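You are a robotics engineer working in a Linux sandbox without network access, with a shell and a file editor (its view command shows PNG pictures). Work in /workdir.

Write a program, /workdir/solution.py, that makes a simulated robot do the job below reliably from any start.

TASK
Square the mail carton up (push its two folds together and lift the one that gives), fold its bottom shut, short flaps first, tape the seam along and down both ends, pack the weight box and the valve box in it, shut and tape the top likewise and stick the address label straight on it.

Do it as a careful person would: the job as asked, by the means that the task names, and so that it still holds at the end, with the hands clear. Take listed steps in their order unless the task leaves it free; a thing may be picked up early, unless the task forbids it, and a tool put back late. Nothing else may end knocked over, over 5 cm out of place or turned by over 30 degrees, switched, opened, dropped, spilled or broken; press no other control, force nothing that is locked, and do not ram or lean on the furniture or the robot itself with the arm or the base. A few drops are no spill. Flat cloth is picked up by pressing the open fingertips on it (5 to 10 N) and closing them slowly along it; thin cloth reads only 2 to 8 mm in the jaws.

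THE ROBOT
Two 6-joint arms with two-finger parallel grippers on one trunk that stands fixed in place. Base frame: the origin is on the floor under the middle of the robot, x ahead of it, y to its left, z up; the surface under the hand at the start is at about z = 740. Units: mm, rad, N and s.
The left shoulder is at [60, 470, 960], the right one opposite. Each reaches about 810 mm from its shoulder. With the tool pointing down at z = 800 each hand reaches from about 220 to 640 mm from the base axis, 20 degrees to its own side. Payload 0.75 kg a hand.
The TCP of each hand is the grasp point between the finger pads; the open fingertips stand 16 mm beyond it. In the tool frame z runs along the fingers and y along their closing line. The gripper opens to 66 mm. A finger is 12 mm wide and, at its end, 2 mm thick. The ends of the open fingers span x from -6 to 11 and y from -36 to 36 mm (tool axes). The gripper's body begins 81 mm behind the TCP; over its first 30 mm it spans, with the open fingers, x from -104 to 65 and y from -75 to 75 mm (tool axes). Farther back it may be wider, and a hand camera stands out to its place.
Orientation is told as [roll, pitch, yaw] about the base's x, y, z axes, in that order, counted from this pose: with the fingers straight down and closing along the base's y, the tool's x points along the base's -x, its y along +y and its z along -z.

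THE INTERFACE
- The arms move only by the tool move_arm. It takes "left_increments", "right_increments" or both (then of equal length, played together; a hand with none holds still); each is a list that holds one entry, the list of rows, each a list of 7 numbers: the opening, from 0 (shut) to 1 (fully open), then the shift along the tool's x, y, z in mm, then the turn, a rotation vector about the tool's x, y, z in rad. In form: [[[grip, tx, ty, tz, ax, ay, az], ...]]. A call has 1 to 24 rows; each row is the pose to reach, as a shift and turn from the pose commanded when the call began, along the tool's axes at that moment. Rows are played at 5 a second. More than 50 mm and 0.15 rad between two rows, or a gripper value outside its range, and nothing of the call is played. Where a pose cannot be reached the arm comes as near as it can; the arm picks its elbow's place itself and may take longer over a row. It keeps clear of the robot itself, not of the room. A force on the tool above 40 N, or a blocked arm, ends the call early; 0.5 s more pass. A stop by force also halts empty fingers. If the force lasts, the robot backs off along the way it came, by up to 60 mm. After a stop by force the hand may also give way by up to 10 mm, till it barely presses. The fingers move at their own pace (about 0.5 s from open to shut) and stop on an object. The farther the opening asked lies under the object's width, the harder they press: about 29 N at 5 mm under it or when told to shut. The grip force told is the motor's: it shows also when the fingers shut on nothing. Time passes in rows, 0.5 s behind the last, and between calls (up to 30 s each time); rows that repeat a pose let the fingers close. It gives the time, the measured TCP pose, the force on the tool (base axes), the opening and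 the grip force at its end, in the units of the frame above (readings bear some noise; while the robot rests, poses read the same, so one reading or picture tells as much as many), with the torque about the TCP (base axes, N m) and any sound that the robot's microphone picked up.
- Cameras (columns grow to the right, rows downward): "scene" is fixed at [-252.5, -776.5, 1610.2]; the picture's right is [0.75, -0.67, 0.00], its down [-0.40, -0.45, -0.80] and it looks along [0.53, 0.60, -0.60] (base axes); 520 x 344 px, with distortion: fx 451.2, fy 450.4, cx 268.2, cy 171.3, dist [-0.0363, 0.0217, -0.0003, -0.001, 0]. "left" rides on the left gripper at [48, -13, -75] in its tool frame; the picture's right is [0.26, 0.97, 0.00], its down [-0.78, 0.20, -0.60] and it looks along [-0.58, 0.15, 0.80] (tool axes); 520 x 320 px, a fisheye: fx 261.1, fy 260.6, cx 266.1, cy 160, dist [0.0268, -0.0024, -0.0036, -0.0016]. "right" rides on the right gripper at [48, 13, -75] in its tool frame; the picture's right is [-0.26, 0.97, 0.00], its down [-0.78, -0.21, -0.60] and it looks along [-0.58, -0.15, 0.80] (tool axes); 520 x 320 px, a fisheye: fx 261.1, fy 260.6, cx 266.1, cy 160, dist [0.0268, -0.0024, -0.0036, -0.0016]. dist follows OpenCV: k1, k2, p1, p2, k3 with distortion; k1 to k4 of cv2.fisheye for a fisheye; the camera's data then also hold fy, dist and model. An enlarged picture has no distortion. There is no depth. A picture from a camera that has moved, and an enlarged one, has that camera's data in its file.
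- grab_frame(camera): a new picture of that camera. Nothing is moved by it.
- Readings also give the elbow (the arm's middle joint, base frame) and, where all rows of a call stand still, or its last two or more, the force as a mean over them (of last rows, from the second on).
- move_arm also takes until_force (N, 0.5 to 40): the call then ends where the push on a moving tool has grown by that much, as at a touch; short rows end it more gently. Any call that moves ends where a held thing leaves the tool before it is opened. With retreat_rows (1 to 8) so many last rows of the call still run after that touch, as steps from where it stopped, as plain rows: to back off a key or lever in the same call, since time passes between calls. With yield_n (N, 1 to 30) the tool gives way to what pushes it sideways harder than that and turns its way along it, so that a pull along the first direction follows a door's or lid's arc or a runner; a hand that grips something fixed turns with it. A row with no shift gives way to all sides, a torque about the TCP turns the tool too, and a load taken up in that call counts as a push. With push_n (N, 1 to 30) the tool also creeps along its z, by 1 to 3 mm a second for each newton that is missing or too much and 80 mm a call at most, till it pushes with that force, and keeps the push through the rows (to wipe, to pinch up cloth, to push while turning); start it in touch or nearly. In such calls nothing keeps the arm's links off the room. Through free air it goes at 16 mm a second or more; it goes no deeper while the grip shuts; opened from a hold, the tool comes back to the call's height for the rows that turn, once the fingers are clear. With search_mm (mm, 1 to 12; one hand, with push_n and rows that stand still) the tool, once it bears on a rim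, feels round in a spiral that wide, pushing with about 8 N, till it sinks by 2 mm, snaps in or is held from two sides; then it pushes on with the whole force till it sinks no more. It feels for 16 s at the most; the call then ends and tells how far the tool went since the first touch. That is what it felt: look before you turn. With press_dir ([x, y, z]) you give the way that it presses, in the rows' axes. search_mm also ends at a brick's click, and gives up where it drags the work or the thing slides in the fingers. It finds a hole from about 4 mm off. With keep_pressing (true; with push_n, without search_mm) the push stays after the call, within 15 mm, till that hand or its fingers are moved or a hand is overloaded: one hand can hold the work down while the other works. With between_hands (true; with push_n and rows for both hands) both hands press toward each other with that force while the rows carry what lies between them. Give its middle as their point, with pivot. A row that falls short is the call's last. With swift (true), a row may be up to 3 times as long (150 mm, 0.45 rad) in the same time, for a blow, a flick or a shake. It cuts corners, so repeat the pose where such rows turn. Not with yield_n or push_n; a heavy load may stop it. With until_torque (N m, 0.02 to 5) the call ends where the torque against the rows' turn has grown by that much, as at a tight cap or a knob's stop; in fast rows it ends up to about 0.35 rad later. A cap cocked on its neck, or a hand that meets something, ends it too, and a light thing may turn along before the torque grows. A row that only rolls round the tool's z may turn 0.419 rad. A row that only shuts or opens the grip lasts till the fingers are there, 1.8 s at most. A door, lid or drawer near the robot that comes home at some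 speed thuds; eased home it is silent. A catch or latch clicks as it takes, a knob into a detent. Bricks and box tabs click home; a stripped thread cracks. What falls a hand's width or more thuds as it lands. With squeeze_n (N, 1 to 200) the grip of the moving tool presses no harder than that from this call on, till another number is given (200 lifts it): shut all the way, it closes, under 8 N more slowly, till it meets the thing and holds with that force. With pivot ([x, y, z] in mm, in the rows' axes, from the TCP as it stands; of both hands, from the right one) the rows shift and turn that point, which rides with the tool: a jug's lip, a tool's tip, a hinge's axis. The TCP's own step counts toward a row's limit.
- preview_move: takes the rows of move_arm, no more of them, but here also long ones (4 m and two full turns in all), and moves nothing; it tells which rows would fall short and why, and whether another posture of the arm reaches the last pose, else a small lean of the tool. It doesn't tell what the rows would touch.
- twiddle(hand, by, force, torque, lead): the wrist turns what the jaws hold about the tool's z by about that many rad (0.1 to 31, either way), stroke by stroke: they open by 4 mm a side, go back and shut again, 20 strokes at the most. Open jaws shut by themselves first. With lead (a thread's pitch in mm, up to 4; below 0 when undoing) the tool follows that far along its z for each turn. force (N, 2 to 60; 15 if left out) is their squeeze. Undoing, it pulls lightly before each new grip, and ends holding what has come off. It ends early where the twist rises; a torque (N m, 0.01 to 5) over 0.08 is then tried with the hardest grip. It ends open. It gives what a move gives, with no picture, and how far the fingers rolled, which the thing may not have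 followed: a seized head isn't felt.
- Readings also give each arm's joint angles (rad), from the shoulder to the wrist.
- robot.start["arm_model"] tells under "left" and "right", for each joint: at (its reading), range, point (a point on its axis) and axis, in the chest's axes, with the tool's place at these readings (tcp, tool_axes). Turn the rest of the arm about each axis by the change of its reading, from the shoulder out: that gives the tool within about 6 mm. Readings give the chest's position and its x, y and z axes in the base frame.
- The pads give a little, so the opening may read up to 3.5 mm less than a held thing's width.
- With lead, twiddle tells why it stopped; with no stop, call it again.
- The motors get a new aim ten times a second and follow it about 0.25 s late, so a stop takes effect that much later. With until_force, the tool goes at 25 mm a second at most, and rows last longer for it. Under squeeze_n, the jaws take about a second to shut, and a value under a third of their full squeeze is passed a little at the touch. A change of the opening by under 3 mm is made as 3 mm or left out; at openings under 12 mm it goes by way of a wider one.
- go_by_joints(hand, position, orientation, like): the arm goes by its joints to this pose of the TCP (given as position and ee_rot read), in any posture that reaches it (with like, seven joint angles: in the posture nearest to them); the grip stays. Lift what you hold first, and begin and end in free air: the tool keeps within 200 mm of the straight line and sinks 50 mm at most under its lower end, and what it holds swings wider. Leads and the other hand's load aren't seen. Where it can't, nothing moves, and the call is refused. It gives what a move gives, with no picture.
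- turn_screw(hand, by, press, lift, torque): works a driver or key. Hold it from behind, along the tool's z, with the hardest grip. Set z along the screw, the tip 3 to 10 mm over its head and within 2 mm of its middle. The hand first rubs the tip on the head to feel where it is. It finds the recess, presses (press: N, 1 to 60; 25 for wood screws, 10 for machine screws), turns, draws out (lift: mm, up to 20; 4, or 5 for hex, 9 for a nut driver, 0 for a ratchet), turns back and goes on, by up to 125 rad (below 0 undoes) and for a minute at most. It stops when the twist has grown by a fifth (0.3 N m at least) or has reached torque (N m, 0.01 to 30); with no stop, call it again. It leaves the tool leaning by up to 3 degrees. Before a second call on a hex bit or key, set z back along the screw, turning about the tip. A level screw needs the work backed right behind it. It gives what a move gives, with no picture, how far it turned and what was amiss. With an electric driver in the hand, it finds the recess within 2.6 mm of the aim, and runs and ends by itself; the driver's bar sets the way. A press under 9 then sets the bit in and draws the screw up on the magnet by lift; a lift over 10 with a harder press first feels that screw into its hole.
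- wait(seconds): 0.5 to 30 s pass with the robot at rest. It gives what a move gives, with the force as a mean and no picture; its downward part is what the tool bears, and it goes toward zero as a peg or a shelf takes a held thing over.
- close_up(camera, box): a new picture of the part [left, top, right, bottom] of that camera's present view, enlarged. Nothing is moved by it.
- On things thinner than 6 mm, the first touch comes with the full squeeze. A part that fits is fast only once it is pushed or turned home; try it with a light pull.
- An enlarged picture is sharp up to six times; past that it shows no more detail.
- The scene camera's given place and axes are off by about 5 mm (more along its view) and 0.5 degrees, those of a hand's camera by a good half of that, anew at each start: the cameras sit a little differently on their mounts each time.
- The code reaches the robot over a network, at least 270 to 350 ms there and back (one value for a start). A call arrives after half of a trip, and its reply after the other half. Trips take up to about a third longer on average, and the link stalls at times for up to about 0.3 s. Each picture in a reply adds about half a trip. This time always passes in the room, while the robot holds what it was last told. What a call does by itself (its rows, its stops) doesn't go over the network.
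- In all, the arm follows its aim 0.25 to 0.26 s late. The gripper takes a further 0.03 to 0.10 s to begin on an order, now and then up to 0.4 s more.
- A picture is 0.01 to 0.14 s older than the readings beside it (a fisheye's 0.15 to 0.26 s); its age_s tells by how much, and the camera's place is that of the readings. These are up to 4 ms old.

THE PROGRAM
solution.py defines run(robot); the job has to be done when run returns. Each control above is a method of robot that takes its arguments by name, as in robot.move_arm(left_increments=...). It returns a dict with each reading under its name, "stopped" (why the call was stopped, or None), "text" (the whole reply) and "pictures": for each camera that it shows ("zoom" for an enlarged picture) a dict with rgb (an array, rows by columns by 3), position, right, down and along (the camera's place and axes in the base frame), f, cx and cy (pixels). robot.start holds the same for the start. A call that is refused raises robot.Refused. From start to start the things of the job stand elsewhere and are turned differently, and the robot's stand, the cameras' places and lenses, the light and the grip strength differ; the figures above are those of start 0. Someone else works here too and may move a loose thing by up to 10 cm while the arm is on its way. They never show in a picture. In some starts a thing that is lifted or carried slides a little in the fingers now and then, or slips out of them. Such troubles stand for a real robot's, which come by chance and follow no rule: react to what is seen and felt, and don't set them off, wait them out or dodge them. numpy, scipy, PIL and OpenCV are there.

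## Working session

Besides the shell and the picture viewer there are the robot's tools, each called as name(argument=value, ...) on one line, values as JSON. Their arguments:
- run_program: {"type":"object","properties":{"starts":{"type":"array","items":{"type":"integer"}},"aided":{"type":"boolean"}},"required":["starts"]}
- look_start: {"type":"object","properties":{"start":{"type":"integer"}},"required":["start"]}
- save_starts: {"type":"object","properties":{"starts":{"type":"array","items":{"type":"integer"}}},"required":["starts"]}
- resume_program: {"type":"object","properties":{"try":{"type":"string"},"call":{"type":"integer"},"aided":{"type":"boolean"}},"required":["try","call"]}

Start 0 reads:
clock: 0.0
left_position: [383.1, 232.4, 974.2]
left_ee_rot: [0.007, 0.012, 0.0]
left_wrist_force: [-0.1, 0.3, 0.1]
left_wrist_torque: [-0.01, -0.01, 0.01]
left_finger_gap: 66.0
left_grasp_force: 0.1
left_joint angles: [0.634, 0.18, 0.0, 1.63, 0.002, 1.347, 0.632]
left_elbow: [149.8, 404.1, 1244.9]
right_position: [384.9, -161.9, 952.5]
right_ee_rot: [-0.01, 0.01, 0.002]
right_wrist_force: [0.1, 0.3, 0.3]
right_wrist_torque: [0.0, 0.02, 0.02]
right_finger_gap: 66.0
right_grasp_force: 0.1
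right_joint angles: [0.759, 0.351, 0.0, 1.452, 0.0, 1.354, 0.756]
right_elbow: [175.1, -361.0, 1221.1]
chest position: [-0.1, -0.0, 959.8]
chest axes: [[1.0, -0.0002, 0.0], [0.0002, 1.0, 0.0], [0.0, 0.0, 1.0]]
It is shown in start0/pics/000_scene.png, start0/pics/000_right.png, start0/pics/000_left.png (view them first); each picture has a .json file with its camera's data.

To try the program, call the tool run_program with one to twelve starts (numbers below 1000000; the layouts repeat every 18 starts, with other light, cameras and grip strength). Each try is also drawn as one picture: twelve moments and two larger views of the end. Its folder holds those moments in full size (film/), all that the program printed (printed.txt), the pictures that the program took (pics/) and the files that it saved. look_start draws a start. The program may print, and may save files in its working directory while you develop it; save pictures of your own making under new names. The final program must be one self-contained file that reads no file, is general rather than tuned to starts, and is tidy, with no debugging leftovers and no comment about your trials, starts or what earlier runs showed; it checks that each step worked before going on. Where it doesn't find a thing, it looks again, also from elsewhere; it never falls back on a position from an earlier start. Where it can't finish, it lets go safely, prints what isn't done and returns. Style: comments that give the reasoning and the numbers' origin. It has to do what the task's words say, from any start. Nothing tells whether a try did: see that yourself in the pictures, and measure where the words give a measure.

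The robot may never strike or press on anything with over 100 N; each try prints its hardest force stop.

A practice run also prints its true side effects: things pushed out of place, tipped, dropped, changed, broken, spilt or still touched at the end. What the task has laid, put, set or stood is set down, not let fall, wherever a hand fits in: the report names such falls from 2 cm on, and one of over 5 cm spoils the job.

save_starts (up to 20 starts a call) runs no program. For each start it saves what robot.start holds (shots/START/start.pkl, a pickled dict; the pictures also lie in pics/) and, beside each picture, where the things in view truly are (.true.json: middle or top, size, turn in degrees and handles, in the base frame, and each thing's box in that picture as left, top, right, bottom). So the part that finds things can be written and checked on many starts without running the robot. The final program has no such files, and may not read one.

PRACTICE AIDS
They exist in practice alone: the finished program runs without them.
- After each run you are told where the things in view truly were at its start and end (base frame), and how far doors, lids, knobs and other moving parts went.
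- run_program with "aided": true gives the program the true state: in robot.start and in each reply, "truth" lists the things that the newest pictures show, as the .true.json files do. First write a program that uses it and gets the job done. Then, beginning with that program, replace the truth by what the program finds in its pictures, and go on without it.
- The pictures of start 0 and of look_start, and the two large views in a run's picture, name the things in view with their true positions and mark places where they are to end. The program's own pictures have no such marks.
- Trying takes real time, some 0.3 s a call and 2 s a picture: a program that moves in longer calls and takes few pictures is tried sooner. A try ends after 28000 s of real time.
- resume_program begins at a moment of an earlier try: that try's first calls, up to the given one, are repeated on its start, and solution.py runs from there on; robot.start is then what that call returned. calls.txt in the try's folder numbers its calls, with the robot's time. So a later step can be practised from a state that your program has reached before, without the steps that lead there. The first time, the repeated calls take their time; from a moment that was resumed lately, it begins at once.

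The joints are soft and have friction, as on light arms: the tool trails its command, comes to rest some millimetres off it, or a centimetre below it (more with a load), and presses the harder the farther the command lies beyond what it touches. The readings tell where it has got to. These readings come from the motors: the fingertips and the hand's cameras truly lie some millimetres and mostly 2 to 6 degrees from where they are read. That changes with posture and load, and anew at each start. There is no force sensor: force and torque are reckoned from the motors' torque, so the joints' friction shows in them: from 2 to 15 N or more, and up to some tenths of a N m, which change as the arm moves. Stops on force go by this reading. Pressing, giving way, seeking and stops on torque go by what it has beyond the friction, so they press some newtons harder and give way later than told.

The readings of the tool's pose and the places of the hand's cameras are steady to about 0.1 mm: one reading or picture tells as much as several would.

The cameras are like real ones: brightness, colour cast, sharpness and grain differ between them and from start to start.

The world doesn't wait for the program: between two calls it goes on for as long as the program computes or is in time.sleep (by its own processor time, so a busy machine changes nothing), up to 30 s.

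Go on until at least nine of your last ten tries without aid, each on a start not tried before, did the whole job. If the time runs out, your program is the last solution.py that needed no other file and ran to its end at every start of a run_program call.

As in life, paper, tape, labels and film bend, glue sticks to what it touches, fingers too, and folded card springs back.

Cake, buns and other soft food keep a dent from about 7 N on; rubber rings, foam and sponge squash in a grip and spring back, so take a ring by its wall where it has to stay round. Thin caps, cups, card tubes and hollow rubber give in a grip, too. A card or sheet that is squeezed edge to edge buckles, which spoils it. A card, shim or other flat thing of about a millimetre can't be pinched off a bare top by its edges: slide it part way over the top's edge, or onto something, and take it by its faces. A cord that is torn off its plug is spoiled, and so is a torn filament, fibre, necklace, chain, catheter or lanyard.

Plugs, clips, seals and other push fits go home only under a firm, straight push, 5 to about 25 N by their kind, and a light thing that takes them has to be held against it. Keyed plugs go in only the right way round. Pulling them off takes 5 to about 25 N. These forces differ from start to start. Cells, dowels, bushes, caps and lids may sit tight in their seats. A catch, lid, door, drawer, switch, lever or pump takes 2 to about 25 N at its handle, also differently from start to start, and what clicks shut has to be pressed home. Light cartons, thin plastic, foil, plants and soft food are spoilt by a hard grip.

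```bash
cd /workdir; ls -laR . | head -60; cat start0/pics/*.json; nproc; free -g; python3 --version
```

```text
.:
total 16
drwxr-xr-x  4 agent agent 4096 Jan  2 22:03 .
drwxr-xr-x 22 root  root  4096 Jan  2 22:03 ..
drwxr-xr-x  2 agent agent 4096 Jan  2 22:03 pics
drwxr-xr-x  3 agent agent 4096 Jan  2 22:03 start0

./pics:
total 8
drwxr-xr-x 2 agent agent 4096 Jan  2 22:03 .
drwxr-xr-x 4 agent agent 4096 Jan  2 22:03 ..

./start0:
total 12
drwxr-xr-x 3 agent agent 4096 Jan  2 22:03 .
drwxr-xr-x 4 agent agent 4096 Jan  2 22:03 ..
drwxr-xr-x 2 agent agent 4096 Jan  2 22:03 pics

./start0/pics:
total 824
drwxr-xr-x 2 agent agent   4096 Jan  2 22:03 .
drwxr-xr-x 3 agent agent   4096 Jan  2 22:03 ..
-rw-r--r-- 1 agent agent    272 Jan  1  1970 000_left.json
-rw-r--r-- 1 agent agent 270670 Jan  1  1970 000_left.png
-rw-r--r-- 1 agent agent    275 Jan  1  1970 000_right.json
-rw-r--r-- 1 agent agent 235804 Jan  1  1970 000_right.png
-rw-r--r-- 1 agent agent    277 Jan  1  1970 000_scene.json
-rw-r--r-- 1 agent agent 309145 Jan  1  1970 000_scene.png
{"position": [334.0, 218.8, 1049.9], "right": [-0.2556, 0.9667, 0.0103], "down": [0.783, 0.2008, 0.5887], "along": [0.567, 0.1586, -0.8083], "f": 261.1, "cx": 266.1, "cy": 160.0, "fy": 260.6, "dist": [0.0268, -0.0024, -0.0036, -0.0016], "model": "fisheye", "age_s": 0.217}{"position": [337.0, -148.1, 1026.6], "right": [0.2536, 0.9672, -0.0131], "down": [0.7824, -0.1971, 0.5907], "along": [0.5688, -0.16, -0.8067], "f": 261.1, "cx": 266.1, "cy": 160.0, "fy": 260.6, "dist": [0.0268, -0.0024, -0.0036, -0.0016], "model": "fisheye", "age_s": 0.202}{"position": [-252.5, -776.5, 1610.2], "right": [0.7461, -0.6658, 0.0], "down": [-0.3991, -0.4472, -0.8005], "along": [0.5329, 0.5973, -0.5994], "f": 451.2, "cx": 268.2, "cy": 171.3, "fy": 450.4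, "dist": [-0.0363, 0.0217, -0.0003, -0.001, 0], "model": "radial", "age_s": 0.032}2
               total        used        free      shared  buff/cache   available
Mem:               3           0           3           0           0           3
Swap:              0           0           0
Python 3.13.15
```

View /workdir/start0/pics/000_scene.png

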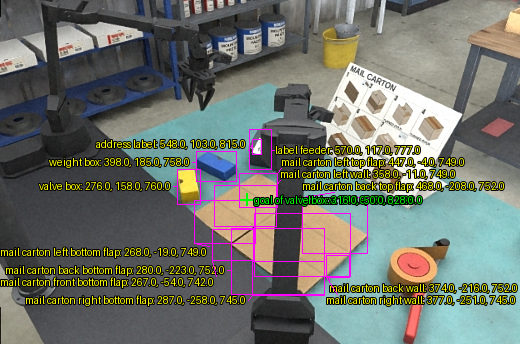

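View /workdir/start0/pics/000_right.png

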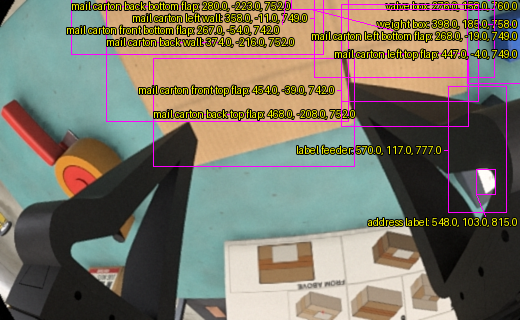

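View /workdir/start0/pics/000_left.png

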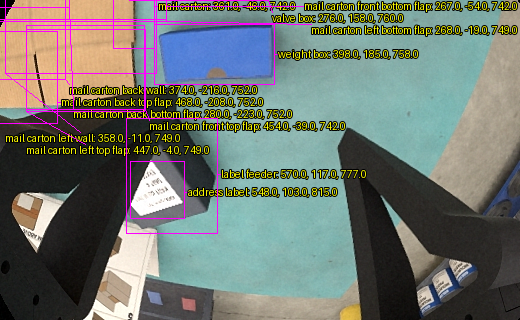

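save_starts(starts=[0,1,2,3,4,5,6,7,8,9,10,11,12,13,14,15,16,17])

```text
shots/0: start.pkl, pics/000_scene.true.json, pics/000_right.true.json, pics/000_left.true.json
shots/1: start.pkl, pics/000_scene.true.json, pics/000_right.true.json, pics/000_left.true.json
shots/2: start.pkl, pics/000_scene.true.json, pics/000_right.true.json, pics/000_left.true.json
shots/3: start.pkl, pics/000_scene.true.json, pics/000_right.true.json, pics/000_left.true.json
shots/4: start.pkl, pics/000_scene.true.json, pics/000_right.true.json, pics/000_left.true.json
shots/5: start.pkl, pics/000_scene.true.json, pics/000_right.true.json, pics/000_left.true.json
shots/6: start.pkl, pics/000_scene.true.json, pics/000_right.true.json, pics/000_left.true.json
shots/7: start.pkl, pics/000_scene.true.json, pics/000_right.true.json, pics/000_left.true.json
shots/8: start.pkl, pics/000_scene.true.json, pics/000_right.true.json, pics/000_left.true.json
shots/9: start.pkl, pics/000_scene.true.json, pics/000_right.true.json, pics/000_left.true.json
shots/10: start.pkl, pics/000_scene.true.json, pics/000_right.true.json, pics/000_left.true.json
shots/11: start.pkl, pics/000_scene.true.json, pics/000_right.true.json, pics/000_left.true.json
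shots/12: start.pkl, pics/000_scene.true.json, pics/000_right.true.json, pics/000_left.true.json
shots/13: start.pkl, pics/000_scene.true.json, pics/000_right.true.json, pics/000_left.true.json
shots/14: start.pkl, pics/000_scene.true.json, pics/000_right.true.json, pics/000_left.true.json
shots/15: start.pkl, pics/000_scene.true.json, pics/000_right.true.json, pics/000_left.true.json
shots/16: start.pkl, pics/000_scene.true.json, pics/000_right.true.json, pics/000_left.true.json
shots/17: start.pkl, pics/000_scene.true.json, pics/000_right.true.json, pics/000_left.true.json
```

look_start(start=1)

```text
clock: 0.0
left_position: [270.0, 107.6, 1074.2]
left_ee_rot: [0.012, 0.005, 0.0]
left_wrist_force: [0.1, 0.0, 0.0]
left_wrist_torque: [0.02, 0.01, 0.01]
left_finger_gap: 66.1
left_grasp_force: 0.0
left_joint angles: [1.045, 0.22, 0.0, 1.237, 0.0, 1.698, 1.045]
left_elbow: [122.1, 363.0, 1240.2]
right_position: [335.8, -113.3, 1040.2]
right_ee_rot: [-0.012, 0.009, 0.0]
right_wrist_force: [0.2, -1.1, 0.2]
right_wrist_torque: [0.03, 0.01, 0.03]
right_finger_gap: 66.1
right_grasp_force: 0.0
right_joint angles: [0.913, 0.333, 0.0, 1.185, 0.0, 1.639, 0.911]
right_elbow: [154.1, -347.9, 1223.9]
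chest position: [0.1, 0.1, 960.1]
chest axes: [[1.0, 0.0, 0.0], [0.0, 1.0, 0.0], [0.0, 0.0, 1.0]]
pictures: runs/002_start1/pics/000_scene.png, runs/002_start1/pics/000_right.png, runs/002_start1/pics/000_left.png
```

```bash
cd /workdir; ls -R shots/0 runs; cat shots/0/pics/000_scene.true.json; echo; python3 -c "
import pickle
s=pickle.load(open('shots/0/start.pkl','rb'))
for k,v in s.items():
    if k=='pictures':
        for c,p in v.items(): print(c,{a:(b if a!='rgb' else b.shape) for a,b in p.items()})
    else: print(k,repr(v))
"
```

```text
runs:
002_start1

runs/002_start1:
pics

runs/002_start1/pics:
000_left.json
000_left.png
000_right.json
000_right.png
000_scene.json
000_scene.png

shots/0:
pics
start.pkl

shots/0/pics:
000_left.json
000_left.png
000_left.true.json
000_right.json
000_right.png
000_right.true.json
000_scene.json
000_scene.png
000_scene.true.json
{"time_s": 0.0, "things": [{"name": "mail carton", "centre": [361.0, -46.0, 742.0], "size": [240.0, 101.0, 4.0], "yaw": -85.0, "tilt": 0, "foot_top_z": [740.0, 743.0]}, {"name": "weight box", "centre": [398.0, 185.0, 758.0], "size": [120.0, 55.0, 36.0], "yaw": 102.0, "tilt": 0, "foot_top_z": [740.0, 776.0], "box": [196, 151, 236, 181]}, {"name": "mail carton inside", "top": [316.0, -50.0, 828.0], "size": [228.0, 158.0], "yaw": -85.0}, {"name": "valve box", "centre": [276.0, 158.0, 760.0], "size": [110.0, 52.0, 40.0], "yaw": -118.0, "tilt": 0, "foot_top_z": [740.0, 780.0], "box": [177, 169, 200, 204]}, {"name": "address label", "centre": [548.0, 103.0, 815.0], "size": [76.0, 114.0, 0.0], "yaw": -57.0, "tilt": 0, "foot_top_z": [814.0, 816.0], "box": [252, 139, 261, 154]}, {"name": "mail carton back wall", "centre": [374.0, -216.0, 752.0], "moves": "turns", "axis": [-1.0, -0.08, 0.0], "pivot": [383.0, -335.0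, 750.0], "now": 178.0, "shut_open": [90.0, 0.0], "box": [254, 213, 350, 276]}, {"name": "mail carton back top flap", "centre": [468.0, -208.0, 752.0], "handles": [[502.0, -206.0, 752.0]], "moves": "turns", "axis": [-0.08, 1.0, 0.0], "pivot": [424.0, -212.0, 752.0], "now": 0.0, "shut_open": [90.0, 0.0], "box": [302, 197, 367, 253]}, {"name": "mail carton right wall", "centre": [377.0, -251.0, 745.0], "moves": "turns", "axis": [-1.0, -0.08, 0.0], "pivot": [370.0, -166.0, 743.0], "now": 2.0, "shut_open": [90.0, 0.0], "box": [326, 255, 349, 277]}, {"name": "mail carton back bottom flap", "centre": [280.0, -223.0, 752.0], "handles": [[249.0, -265.0, 752.0]], "moves": "turns", "axis": [0.08, -1.0, 0.0], "pivot": [323.0, -220.0, 752.0], "now": 0.0, "shut_open": [90.0, 0.0], "box": [231, 228, 324, 294]}, {"name": "mail carton right bottom flap", "centre": [287.0, -258.0, 745.0], "handles": [[250.0, -233.0, 744.0]], "moves": "turns", "axis": [-0.08, 1.0, -0.03], "pivot": [330.0, -255.0, 745.0], "now": -0.0, "shut_open": [90.0, 0.0], "box": [252, 261, 324, 295]}, {"name": "mail carton front top flap", "centre": [454.0, -39.0, 742.0], "handles": [[489.0, -36.0, 742.0]], "moves": "turns", "axis": [0.08, -1.0, 0.0], "pivot": [411.0, -43.0, 742.0], "now": 0.0, "shut_open": [90.0, 0.0]}, {"name": "mail carton left wall", "centre": [358.0, -11.0, 749.0], "moves": "turns", "axis": [-1.0, -0.08, 0.0], "pivot": [365.0, -96.0, 750.0], "now": 2.0, "shut_open": [90.0, 0.0], "box": [214, 185, 276, 226]}, {"name": "mail carton front bottom flap", "centre": [267.0, -54.0, 742.0], "handles": [[229.0, -18.0, 742.0]], "moves": "turns", "axis": [-0.08, 1.0, 0.0], "pivot": [310.0, -50.0, 742.0], "now": 0.0, "shut_open": [90.0, 0.0], "box": [212, 229, 253, 260]}, {"name": "mail carton left top flap",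 "centre": [447.0, -4.0, 749.0], "handles": [[482.0, -2.0, 749.0]], "moves": "turns", "axis": [-0.08, 1.0, -0.03], "pivot": [404.0, -8.0, 749.0], "now": 0.0, "shut_open": [90.0, 0.0], "box": [239, 173, 277, 207]}, {"name": "mail carton left bottom flap", "centre": [268.0, -19.0, 749.0], "handles": [[236.0, -49.0, 750.0]], "moves": "turns", "axis": [0.08, -1.0, 0.03], "pivot": [311.0, -15.0, 749.0], "now": 0.0, "shut_open": [90.0, 0.0], "box": [194, 200, 255, 243]}, {"name": "label feeder", "centre": [570.0, 117.0, 777.0], "size": [120.0, 118.0, 75.0], "yaw": -57.0, "tilt": 0, "foot_top_z": [740.0, 815.0], "box": [249, 129, 271, 169]}]}
stopped None
text 'clock: 0.0\nleft_position: [383.1, 232.4, 974.2]\nleft_ee_rot: [0.007, 0.012, 0.0]\nleft_wrist_force: [-0.1, 0.3, 0.1]\nleft_wrist_torque: [-0.01, -0.01, 0.01]\nleft_finger_gap: 66.0\nleft_grasp_force: 0.1\nleft_joint angles: [0.634, 0.18, 0.0, 1.63, 0.002, 1.347, 0.632]\nleft_elbow: [149.8, 404.1, 1244.9]\nright_position: [384.9, -161.9, 952.5]\nright_ee_rot: [-0.01, 0.01, 0.002]\nright_wrist_force: [0.1, 0.3, 0.3]\nright_wrist_torque: [0.0, 0.02, 0.02]\nright_finger_gap: 66.0\nright_grasp_force: 0.1\nright_joint angles: [0.759, 0.351, 0.0, 1.452, 0.0, 1.354, 0.756]\nright_elbow: [175.1, -361.0, 1221.1]\nchest position: [-0.1, -0.0, 959.8]\nchest axes: [[1.0, -0.0002, 0.0], [0.0002, 1.0, 0.0], [0.0, 0.0, 1.0]]'
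clock 0.0
left_position [383.1, 232.4, 974.2]
left_ee_rot [0.007, 0.012, 0.0]
left_wrist_force [-0.1, 0.3, 0.1]
left_wrist_torque [-0.01, -0.01, 0.01]
left_finger_gap 66.0
left_grasp_force 0.1
left_joint angles [0.634, 0.18, 0.0, 1.63, 0.002, 1.347, 0.632]
left_elbow [149.8, 404.1, 1244.9]
right_position [384.9, -161.9, 952.5]
right_ee_rot [-0.01, 0.01, 0.002]
right_wrist_force [0.1, 0.3, 0.3]
right_wrist_torque [0.0, 0.02, 0.02]
right_finger_gap 66.0
right_grasp_force 0.1
right_joint angles [0.759, 0.351, 0.0, 1.452, 0.0, 1.354, 0.756]
right_elbow [175.1, -361.0, 1221.1]
chest position [-0.1, -0.0, 959.8]
chest axes [[1.0, -0.0002, 0.0], [0.0002, 1.0, 0.0], [0.0, 0.0, 1.0]]
scene {'position': array([-252.5, -776.5, 1610.2]), 'right': array([ 0.7461, -0.6658,  0.    ]), 'down': array([-0.3991, -0.4472, -0.8005]), 'along': array([ 0.5329,  0.5973, -0.5994]), 'f': 451.2, 'cx': 268.2, 'cy': 171.3, 'fy': 450.4, 'dist': array([-0.0363,  0.0217, -0.0003, -0.001 ,  0.    ]), 'model': 'radial', 'age_s': 0.032, 'rgb': (344, 520, 3)}
right {'position': array([ 337. , -148.1, 1026.6]), 'right': array([ 0.2536,  0.9672, -0.0131]), 'down': array([ 0.7824, -0.1971,  0.5907]), 'along': array([ 0.5688, -0.16  , -0.8067]), 'f': 261.1, 'cx': 266.1, 'cy': 160.0, 'fy': 260.6, 'dist': array([ 0.0268, -0.0024, -0.0036, -0.0016]), 'model': 'fisheye', 'age_s': 0.202, 'rgb': (320, 520, 3)}
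left {'position': array([ 334. ,  218.8, 1049.9]), 'right': array([-0.2556,  0.9667,  0.0103]), 'down': array([0.783 , 0.2008, 0.5887]), 'along': array([ 0.567 ,  0.1586, -0.8083]), 'f': 261.1, 'cx': 266.1, 'cy': 160.0, 'fy': 260.6, 'dist': array([ 0.0268, -0.0024, -0.0036, -0.0016]), 'model': 'fisheye', 'age_s': 0.217, 'rgb': (320, 520, 3)}
arm_model {'left': {'at': [0.63321, 0.17925, 0.0, 1.62979, 0.00192, 1.34757, 0.63146], 'range': [[-3.05433, 3.05433], [-1.81514, 1.22173], [0.0, 0.0], [0.03491, 3.10669], [-3.05433, 3.05433], [-1.8326, 2.19911], [-3.05433, 3.05433]], 'point': [[60.0, 470.0, -48.0], [60.0, 470.0, 0.0], [60.0, 470.0, 0.0], [150.4, 403.7, 284.6], [307.0, 288.7, 237.4], [385.4, 231.2, 213.8], [384.0, 231.9, 109.1]], 'axis': [[0.0, 0.0, -1.0], [0.5918, 0.8061, 0.0], [0.0, 0.0, 0.0], [0.5918, 0.8061, 0.0], [-0.7833, 0.5751, 0.2359], [0.5914, 0.8064, -0.0019], [0.0132, -0.0073, 0.9999]], 'slides': [False, False, False, False, False, False, False], 'tcp': [382.8, 232.6, 14.1], 'tool_axes': [[-0.9999, 0.0005, 0.0124], [0.0006, 1.0, 0.0073], [-0.0124, 0.0073, -0.9999]]}, 'right': {'at': [0.75887, 0.35099, 0.0, 1.45229, 0.00017, 1.35403, 0.75608], 'range': [[-3.05433, 3.05433], [-1.81514, 1.22173], [0.0, 0.0], [0.03491, 3.10669], [-3.05433, 3.05433], [-1.8326, 2.19911], [-3.05433, 3.05433]], 'point': [[60.0, -470.0, -48.1], [60.0, -470.0, 0.0], [60.0, -470.0, 0.0], [175.4, -360.6, 261.2], [316.6, -226.6, 215.2], [387.3, -159.7, 192.2], [386.1, -160.8, 87.4]], 'axis': [[0.0, 0.0, 1.0], [-0.6881, 0.7256, 0.0], [0.0, 0.0, 0.0], [-0.6881, 0.7256, 0.0], [0.7061, 0.6696, -0.2303], [-0.6881, 0.7257, 0.0002], [-0.0115, -0.0106, -0.9999]], 'slides': [False, False, False, False, False, False, False], 'tcp': [385.0, -161.8, -7.6], 'tool_axes': [[-0.9999, -0.0019, 0.0107],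 [-0.002, 0.9999, -0.0106], [-0.0107, -0.0106, -0.9999]]}}
```

```bash
cd /workdir; python3 -c "
from PIL import Image
import numpy as np
for part in range(3):
    W=Image.new('RGB',(520*3,344*2))
    for i in range(6):
        W.paste(Image.open(f'shots/{part*6+i}/pics/000_scene.png'),((i%3)*520,(i//3)*344))
    W.save(f'pics/scenes{part}.png')
"; pip list 2>/dev/null
```

```text
(no output)
```

View /workdir/pics/scenes0.png

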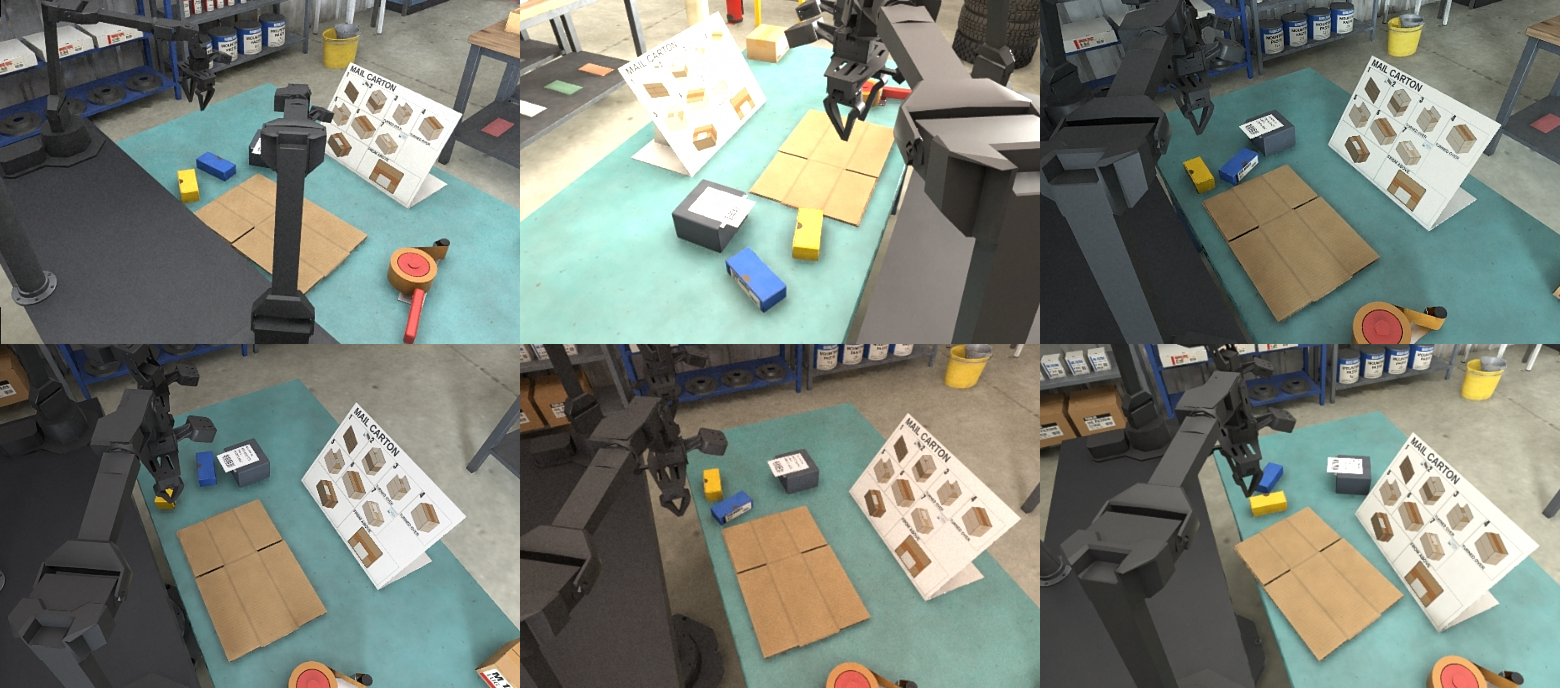

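View /workdir/pics/scenes1.png

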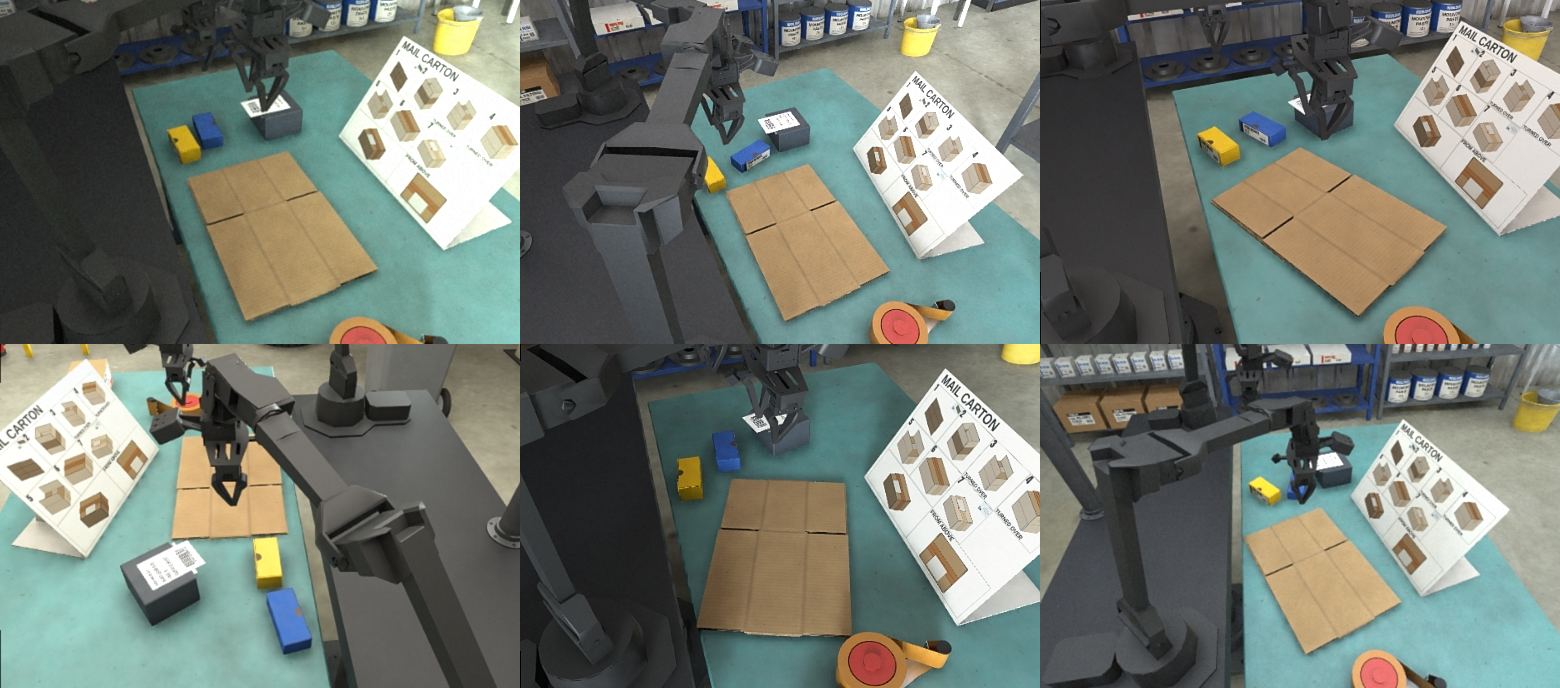

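```bash
cd /workdir; python3 -c "
import json
for i in range(18):
    T={}
    for c in ['scene','left','right']:
        for t in json.load(open(f'shots/{i}/pics/000_{c}.true.json'))['things']:
            T[t['name']]=t
    print(i, ' | '.join(f\"{n}:{[int(x) for x in t.get('centre',t.get('top'))]} {[int(x) for x in t['size']]} y{int(t['yaw'])}\" for n,t in T.items() if 'size' in t and 'inside' not in n))
"; python3 -c "
import numpy, scipy, cv2, PIL; print(numpy.__version__, scipy.__version__, cv2.__version__, PIL.__version__)
import importlib
for m in ['matplotlib','mujoco','torch','sklearn','skimage','numba']:
    print(m, importlib.util.find_spec(m) is not None)"; which gcc g++ cc
```

```text
0 mail carton:[361, -46, 742] [240, 101, 4] y-85 | weight box:[398, 185, 758] [120, 55, 36] y102 | valve box:[276, 158, 760] [110, 52, 40] y-118 | address label:[548, 103, 815] [76, 114, 0] y-57 | label feeder:[570, 117, 777] [120, 118, 75] y-57
1 mail carton:[390, -115, 742] [240, 101, 4] y-90 | weight box:[392, 224, 758] [120, 55, 36] y154 | valve box:[342, 80, 760] [110, 52, 40] y106 | address label:[515, 130, 815] [76, 114, 0] y-90 | label feeder:[541, 130, 777] [120, 118, 75] y-90
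2 mail carton:[390, -115, 742] [240, 101, 4] y-90 | weight box:[400, 64, 758] [120, 55, 36] y26 | valve box:[287, 93, 760] [110, 52, 40] y-92 | address label:[515, 130, 815] [76, 114, 0] y-90 | label feeder:[541, 130, 777] [120, 118, 75] y-90
3 mail carton:[390, -115, 742] [240, 101, 4] y-90 | weight box:[420, 183, 758] [120, 55, 36] y-107 | valve box:[277, 147, 760] [110, 52, 40] y64 | address label:[515, 130, 815] [76, 114, 0] y-90 | label feeder:[541, 130, 777] [120, 118, 75] y-90
4 weight box:[406, 116, 758] [120, 55, 36] y19 | valve box:[373, 236, 760] [110, 52, 40] y-99 | address label:[615, 180, 815] [76, 114, 0] y-90
5 mail carton:[380, -94, 742] [240, 101, 4] y-75 | weight box:[400, 222, 758] [120, 55, 36] y-134 | valve box:[362, 101, 760] [110, 52, 40] y174 | address label:[637, 123, 815] [76, 114, 0] y-117 | label feeder:[660, 111, 777] [120, 118, 75] y-117
6 mail carton:[390, -215, 742] [240, 101, 4] y-90 | weight box:[355, 58, 758] [120, 55, 36] y87 | valve box:[280, 20, 760] [110, 52, 40] y-86 | address label:[515, 30, 815] [76, 114, 0] y-90 | label feeder:[541, 30, 777] [120, 118, 75] y-90
7 mail carton:[413, -110, 742] [240, 101, 4] y-93 | weight box:[408, 106, 758] [120, 55, 36] y16 | valve box:[266, 86, 760] [110, 52, 40] y-86 | address label:[528, 152, 815] [76, 114, 0] y-94 | label feeder:[554, 150, 777] [120, 118, 75] y-94
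8 mail carton:[442, -198, 742] [240, 101, 4] y-65 | weight box:[445, 63, 758] [120, 55, 36] y-62 | valve box:[324, 25, 760] [110, 52, 40] y-70 | address label:[585, 51, 815] [76, 114, 0] y-75 | label feeder:[610, 58, 777] [120, 118, 75] y-75
9 mail carton:[372, -240, 742] [240, 101, 4] y-91 | weight box:[263, 119, 758] [120, 55, 36] y-79 | valve box:[293, -25, 760] [110, 52, 40] y91 | address label:[487, 9, 815] [76, 114, 0] y-58 | label feeder:[509, 23, 777] [120, 118, 75] y-58 | leaflet:[726, -311, 873] [420, 193, 265] y-107 | red tape gun:[463, -683, 769] [307, 125, 58] y19
10 weight box:[363, 66, 758] [120, 55, 36] y84 | valve box:[259, -11, 760] [110, 52, 40] y-98 | address label:[487, 87, 815] [76, 114, 0] y-77 | label feeder:[512, 92, 777] [120, 118, 75] y-77
11 mail carton:[374, -161, 742] [240, 101, 4] y-71 | weight box:[400, 108, 758] [120, 55, 36] y-105 | valve box:[284, 93, 760] [110, 52, 40] y-54 | address label:[502, 153, 815] [76, 114, 0] y-82 | leaflet:[710, -152, 873] [420, 193, 265] y-79
12 weight box:[445, 105, 758] [120, 55, 36] y-110 | valve box:[322, 81, 760] [110, 52, 40] y-76 | address label:[576, 209, 815] [76, 114, 0] y-75 | label feeder:[602, 215, 777] [120, 118, 75] y-75
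13 mail carton:[414, 18, 742] [240, 101, 4] y-109 | weight box:[336, 238, 758] [120, 55, 36] y-97 | valve box:[222, 144, 760] [110, 52, 40] y-97 | address label:[439, 237, 815] [76, 114, 0] y-67 | label feeder:[463, 247, 777] [120, 118, 75] y-67 | red tape gun:[337, -403, 769] [307, 125, 58] y17 | leaflet:[750, -130, 873] [420, 193, 265] y-91
14 mail carton:[474, -75, 742] [240, 101, 4] y-88 | weight box:[413, 220, 758] [120, 55, 36] y-70 | valve box:[265, 31, 760] [110, 52, 40] y-89 | address label:[541, 166, 815] [76, 114, 0] y-106 | label feeder:[566, 159, 777] [120, 118, 75] y-106
15 mail carton:[440, -15, 742] [240, 101, 4] y-90 | weight box:[448, 301, 758] [120, 55, 36] y141 | valve box:[328, 313, 760] [110, 52, 40] y105 | address label:[565, 230, 815] [76, 114, 0] y-90 | label feeder:[591, 230, 777] [120, 118, 75] y-90
16 mail carton:[447, -146, 742] [240, 101, 4] y-59 | weight box:[490, 116, 758] [120, 55, 36] y75 | valve box:[373, 102, 760] [110, 52, 40] y-76 | address label:[654, 144, 815] [76, 114, 0] y-92 | label feeder:[680, 143, 777] [120, 118, 75] y-92
17 mail carton:[381, -145, 742] [240, 101, 4] y-53 | weight box:[376, 64, 758] [120, 55, 36] y58 | valve box:[257, 77, 760] [110, 52, 40] y102 | address label:[541, 78, 815] [76, 114, 0] y-89 | red tape gun:[477, -543, 769] [307, 125, 58] y37 | label feeder:[567, 79, 777] [120, 118, 75] y-89
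2.3.5 1.16.1 4.12.0 12.3.0
matplotlib False
mujoco True
torch False
sklearn False
skimage False
numba Falsewhich: no gcc in (/usr/local/sbin:/usr/local/bin:/usr/sbin:/usr/bin:/sbin:/bin)
which: no g++ in (/usr/local/sbin:/usr/local/bin:/usr/sbin:/usr/bin:/sbin:/bin)
which: no cc in (/usr/local/sbin:/usr/local/bin:/usr/sbin:/usr/bin:/sbin:/bin)
```

```bash
cd /workdir; cat > solution.py <<'EOF'
import numpy as np
def run(robot):
    print([m for m in dir(robot) if not m.startswith('_')])
    r=robot.close_up(camera='scene', box=[330,30,520,250])
    print(r.keys()); print(r['text'])
    print({k:v for k,v in r['pictures']['zoom'].items() if k!='rgb'}, r['pictures']['zoom']['rgb'].shape)
    robot.close_up(camera='scene', box=[350,30,470,130])
    robot.close_up(camera='scene', box=[400,70,520,170])
    robot.close_up(camera='scene', box=[335,90,455,190])
    robot.close_up(camera='scene', box=[380,150,500,250])
    robot.close_up(camera='scene', box=[150,80,320,190])
    robot.close_up(camera='scene', box=[170,140,390,330])
    r=robot.move_arm(left_increments=[[[1,0,0,-10,0,0,0]]])
    print(r['text']); print(r.keys())
    print(r.get('truth'))
EOF
```

```text
(no output)
```

run_program(starts=[6], aided=true)

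```text
start 6: the program ran to its end; ended at 4 s after 8 calls; force stops 0; side effects: none; picture: runs/003_start6/film.png
truly, at the start (base frame, mm): mail carton middle [390.0, -215.0, 742.0], turned -90.0 degrees; weight box middle [355.0, 58.0, 758.0], turned 87.0 degrees; mail carton inside top [345.0, -215.0, 828.0], turned -90.0 degrees; valve box middle [280.0, 20.0, 760.0], turned -86.0 degrees; address label middle [515.0, 30.0, 815.0], turned -90.0 degrees; label feeder middle [541.0, 30.0, 777.0], turned -90.0 degrees; mail carton left wall middle [390.0, -180.0, 749.0], turned to 2.0 degrees (shut 90.0, open 0.0); mail carton left bottom flap middle [300.0, -180.0, 749.0], turned to 0.0 degrees (shut 90.0, open 0.0); mail carton back wall middle [390.0, -385.0, 752.0], turned to 178.0 degrees (shut 90.0, open 0.0); mail carton left top flap middle [480.0, -180.0, 749.0], turned to 0.0 degrees (shut 90.0, open 0.0); mail carton back bottom flap middle [296.0, -385.0, 752.0], turned to 0.0 degrees (shut 90.0, open 0.0); mail carton front bottom flap middle [296.0, -215.0, 742.0], turned to 0.0 degrees (shut 90.0, open 0.0); mail carton right wall middle [390.0, -420.0, 745.0], turned to 2.0 degrees (shut 90.0, open 0.0); mail carton right bottom flap middle [300.0, -420.0, 745.0], turned to -0.0 degrees (shut 90.0, open 0.0); mail carton back top flap middle [484.0, -385.0, 752.0], turned to 0.0 degrees (shut 90.0, open 0.0); mail carton front top flap middle [484.0, -215.0, 742.0], turned to 0.0 degrees (shut 90.0, open 0.0)
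truly, at the end (base frame, mm): mail carton middle [390.0, -215.0, 742.0], turned -90.0 degrees; weight box middle [355.0, 58.0, 758.0], turned 87.0 degrees; mail carton inside top [345.0, -215.0, 828.0], turned -90.0 degrees; valve box middle [280.0, 20.0, 760.0], turned -86.0 degrees; address label middle [515.0, 30.0, 815.0], turned -90.0 degrees; label feeder middle [541.0, 30.0, 777.0], turned -90.0 degrees; mail carton left wall middle [390.0, -180.0, 749.0], turned to 2.0 degrees (shut 90.0, open 0.0); mail carton left bottom flap middle [300.0, -180.0, 749.0], turned to 0.0 degrees (shut 90.0, open 0.0); mail carton back wall middle [390.0, -385.0, 752.0], turned to 178.0 degrees (shut 90.0, open 0.0); mail carton back bottom flap middle [296.0, -385.0, 752.0], turned to 0.0 degrees (shut 90.0, open 0.0); mail carton left top flap middle [480.0, -180.0, 749.0], turned to 0.0 degrees (shut 90.0, open 0.0); mail carton right wall middle [390.0, -420.0, 745.0], turned to 2.0 degrees (shut 90.0, open 0.0); mail carton front bottom flap middle [296.0, -215.0, 742.0], turned to 0.0 degrees (shut 90.0, open 0.0); mail carton right bottom flap middle [300.0, -420.0, 745.0], turned to -0.0 degrees (shut 90.0, open 0.0); mail carton back top flap middle [484.0, -385.0, 752.0], turned to 0.0 degrees (shut 90.0, open 0.0); mail carton front top flap middle [484.0, -215.0, 742.0], turned to 0.0 degrees (shut 90.0, open 0.0)
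truly, parts that move: mail carton left wall turns from 90 (shut) to 0 (open) degrees: 2 at the start, 2 to 2 on the way, 2 at the end; mail carton left bottom flap turns from 90 (shut) to 0 (open) degrees: 0 at the start, 0 to 0 on the way, 0 at the end; mail carton back wall turns from 90 (shut) to 0 (open) degrees: 178 at the start, 178 to 178 on the way, 178 at the end; mail carton left top flap turns from 90 (shut) to 0 (open) degrees: 0 at the start, 0 to 0 on the way, 0 at the end; mail carton back bottom flap turns from 90 (shut) to 0 (open) degrees: 0 at the start, 0 to 0 on the way, 0 at the end; mail carton front bottom flap turns from 90 (shut) to 0 (open) degrees: 0 at the start, 0 to 0 on the way, 0 at the end; mail carton right wall turns from 90 (shut) to 0 (open) degrees: 2 at the start, 2 to 2 on the way, 2 at the end; mail carton right bottom flap turns from 90 (shut) to 0 (open) degrees: -0 at the start, -0 to -0 on the way, -0 at the end
2.0, 40.0], 'yaw': -86.0, 'tilt': 0, 'foot_top_z': [740.0, 780.0]}, {'name': 'address label', 'centre': [515.0, 30.0, 815.0], 'size': [76.0, 114.0, 0.0], 'yaw': -90.0, 'tilt': 0, 'foot_top_z': [814.0, 816.0]}, {'name': 'label feeder', 'centre': [541.0, 30.0, 777.0], 'size': [120.0, 118.0, 75.0], 'yaw': -90.0, 'tilt': 0, 'foot_top_z': [740.0, 815.0]}, {'name': 'mail carton left wall', 'centre': [390.0, -180.0, 749.0], 'moves': 'turns', 'axis': [-1.0, 0.0, 0.0], 'pivot': [390.0, -265.0, 750.0], 'now': 2.0, 'shut_open': [90.0, 0.0]}, {'name': 'mail carton left bottom flap', 'centre': [300.0, -180.0, 749.0], 'handles': [[265.0, -207.0, 750.0]], 'moves': 'turns', 'axis': [0.0, -1.0, 0.03], 'pivot': [343.0, -180.0, 749.0], 'now': 0.0, 'shut_open': [90.0, 0.0]}, {'name': 'mail carton back wall', 'centre': [390.0, -385.0, 752.0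], 'moves': 'turns', 'axis': [-1.0, 0.0, 0.0], 'pivot': [390.0, -505.0, 750.0], 'now': 178.0, 'shut_open': [90.0, 0.0]}, {'name': 'mail carton back bottom flap', 'centre': [296.0, -385.0, 752.0], 'handles': [[261.0, -424.0, 752.0]], 'moves': 'turns', 'axis': [0.0, -1.0, 0.0], 'pivot': [339.0, -385.0, 752.0], 'now': 0.0, 'shut_open': [90.0, 0.0]}, {'name': 'mail carton left top flap', 'centre': [480.0, -180.0, 749.0], 'handles': [[515.0, -180.0, 749.0]], 'moves': 'turns', 'axis': [0.0, 1.0, -0.03], 'pivot': [437.0, -180.0, 749.0], 'now': 0.0, 'shut_open': [90.0, 0.0]}, {'name': 'mail carton right wall', 'centre': [390.0, -420.0, 745.0], 'moves': 'turns', 'axis': [-1.0, 0.0, 0.0], 'pivot': [390.0, -335.0, 743.0], 'now': 2.0, 'shut_open': [90.0, 0.0]}, {'name': 'mail carton front bottom flap', 'centre': [296.0, -215.0, 742.0], 'handles': [[261.0, -176.0, 742.0]], 'moves': 'turns', 'axis': [0.0, 1.0, 0.0], 'pivot': [339.0, -215.0, 742.0], 'now': 0.0, 'shut_open': [90.0, 0.0]}, {'name': 'mail carton right bottom flap', 'centre': [300.0, -420.0, 745.0], 'handles': [[265.0, -393.0, 744.0]], 'moves': 'turns', 'axis': [0.0, 1.0, -0.03], 'pivot': [343.0, -420.0, 745.0], 'now': -0.0, 'shut_open': [90.0, 0.0]}, {'name': 'mail carton back top flap', 'centre': [484.0, -385.0, 752.0], 'handles': [[519.0, -385.0, 752.0]], 'moves': 'turns', 'axis': [0.0, 1.0, 0.0], 'pivot': [441.0, -385.0, 752.0], 'now': 0.0, 'shut_open': [90.0, 0.0]}, {'name': 'mail carton front top flap', 'centre': [484.0, -215.0, 742.0], 'handles': [[519.0, -215.0, 742.0]], 'moves': 'turns', 'axis': [0.0, -1.0, 0.0], 'pivot': [441.0, -215.0, 742.0], 'now': 0.0, 'shut_open': [90.0, 0.0]}]
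```

```bash
cd /workdir; ls -R runs/003_start6 | head -60; cut -c1-600 runs/003_start6/printed.txt | head -40; cat runs/003_start6/calls.txt
```

```text
runs/003_start6:
calls.txt
film
film.png
pics
printed.txt
solution.py

runs/003_start6/film:
00_0s.png
01_0s.png
02_0s.png
03_0s.png
04_0s.png
05_0s.png
06_4s.png
07_4s.png
08_4s.png
09_4s.png
10_4s.png
11_4s.png

runs/003_start6/pics:
000_left.json
000_left.png
000_right.json
000_right.png
000_scene.json
000_scene.png
001_zoom.json
001_zoom.png
002_zoom.json
002_zoom.png
003_zoom.json
003_zoom.png
004_zoom.json
004_zoom.png
005_zoom.json
005_zoom.png
006_zoom.json
006_zoom.png
007_zoom.json
007_zoom.png
['Refused', 'start']
dict_keys(['stopped', 'text', '1.55 times; it has an f, cx and cy of its own', 'truth', 'pictures'])
1.55 times; it has an f, cx and cy of its own
{'position': array([ 150.4, -849.3, 1419.2]), 'right': array([ 0.9196, -0.393 ,  0.    ]), 'down': array([-0.2604, -0.6094, -0.7489]), 'along': array([ 0.2943,  0.6887, -0.6627]), 'f': 640.9, 'cx': 95.1, 'cy': 222.5, 'age_s': 0.051} (347, 520, 3)
clock: 4.1
left_position: [352.3, 28.1, 988.7]
left_ee_rot: [0.012, 0.007, -0.002]
left_wrist_force: [-5.1, 8.3, -5.2]
left_wrist_torque: [-0.2, -0.12, 0.03]
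left_finger_gap: 66.0
left_grasp_force: 0.0
left_joint angles: [0.986, 0.677, 0.0, 0.785, 0.0, 1.693, 0.984]
left_elbow: [189.0, 273.8, 1156.1]
right_position: [358.2, -307.6, 1076.0]
right_ee_rot: [-0.005, 0.01, 0.002]
right_wrist_force: [0.3, 0.3, 0.3]
right_wrist_torque: [-0.08, 0.06, -0.01]
right_finger_gap: 66.0
right_grasp_force: 0.0
right_joint angles: [0.497, -0.058, 0.0, 1.587, 0.002, 1.625, 0.496]
right_elbow: [96.9, -450.0, 1263.0]
left joints allow a turn about the tool's z of: [4.014, -1.92]
chest position: [0.0, -0.0, 960.0]
chest axes: [[1.0, 0.0, 0.0], [0.0, 1.0, 0.0], [0.0, 0.0, 1.0]]
dict_keys(['stopped', 'text', 'clock', 'left_position', 'left_ee_rot', 'left_wrist_force', 'left_wrist_torque', 'left_finger_gap', 'left_grasp_force', 'left_joint angles', 'left_elbow', 'right_position', 'right_ee_rot', 'right_wrist_force', 'right_wrist_torque', 'right_finger_gap', 'right_grasp_force', 'right_joint angles', 'right_elbow', "left joints allow a turn about the tool's z of", 'chest position', 'chest axes', 'truth', 'pictures'])
[{'name': 'mail carton', 'centre': [390.0, -215.0, 742.0], 'size': [240.0, 101.0, 4.0], 'yaw': -90.0, 'tilt': 0, 'foot_top_z': [740.0, 743.0]}, {'name': 'weight box', 'centre': [355.0, 58.0, 758.0], 'size': [120.0, 55.0, 36.0], 'yaw': 87.0, 'tilt': 0, 'foot_top_z': [740.0, 776.0]}, {'name': 'mail carton inside', 'top': [345.0, -215.0, 828.0], 'size': [228.0, 158.0], 'yaw': -90.0}, {'name': 'valve box', 'centre': [280.0, 20.0, 760.0], 'size': [110.0, 52.0, 40.0], 'yaw': -86.0, 'tilt': 0, 'foot_top_z': [740.0, 780.0]}, {'name': 'address label', 'centre': [515.0, 30.0, 815.0], 'size': [76.0, 114.
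1 0.2 s close_up
2 0.7 s close_up
3 1.1 s close_up
4 1.5 s close_up
5 2.0 s close_up
6 2.4 s close_up
7 2.9 s close_up
8 4.1 s move_arm
```

View /workdir/runs/003_start6/film.png

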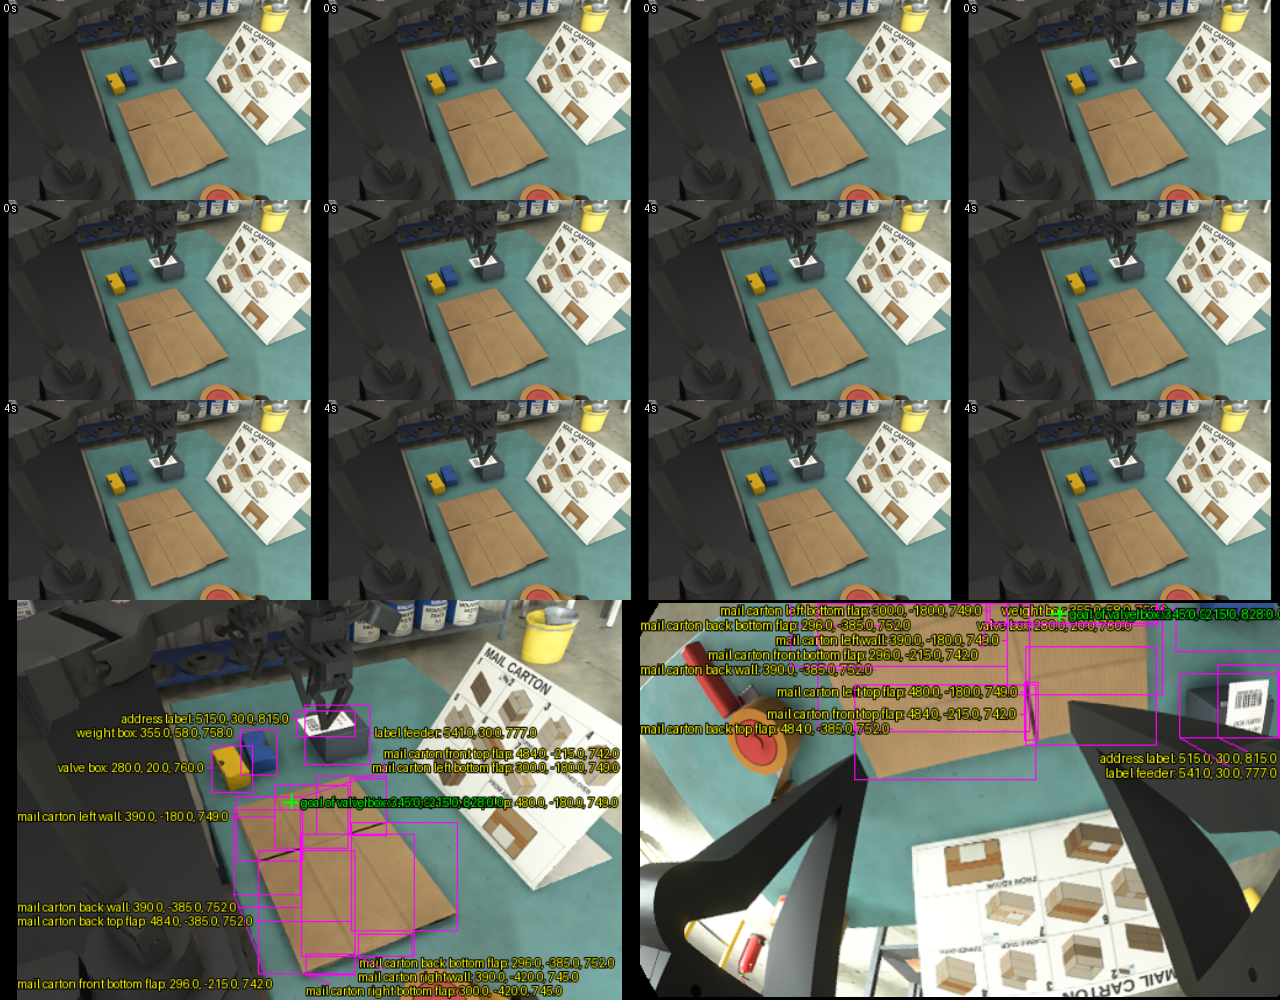

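```bash
cd /workdir; mkdir -p tools; cat > tools/mont.py <<'EOF'
#!/usr/bin/env python3
"""mont.py out.png cols scale files..."""
import sys
from PIL import Image, ImageDraw
out=sys.argv[1]; cols=int(sys.argv[2]); sc=float(sys.argv[3]); fs=sys.argv[4:]
ims=[Image.open(f).convert('RGB') for f in fs]
ims=[i.resize((int(i.width*sc),int(i.height*sc)),Image.LANCZOS) if sc!=1 else i for i in ims]
w=max(i.width for i in ims); h=max(i.height for i in ims)
rows=(len(ims)+cols-1)//cols
W=Image.new('RGB',(w*cols,h*rows))
d=ImageDraw.Draw(W)
for k,(i,f) in enumerate(zip(ims,fs)):
    W.paste(i,((k%cols)*w,(k//cols)*h))
    d.text(((k%cols)*w+2,(k//cols)*h+2),f.split('/')[-1][:-4],fill=(255,255,0))
W.save(out)
EOF
chmod +x tools/mont.py; tools/mont.py pics/m.png 3 1 runs/003_start6/pics/00[2-7]_zoom.png
```

```text
(no output)
```

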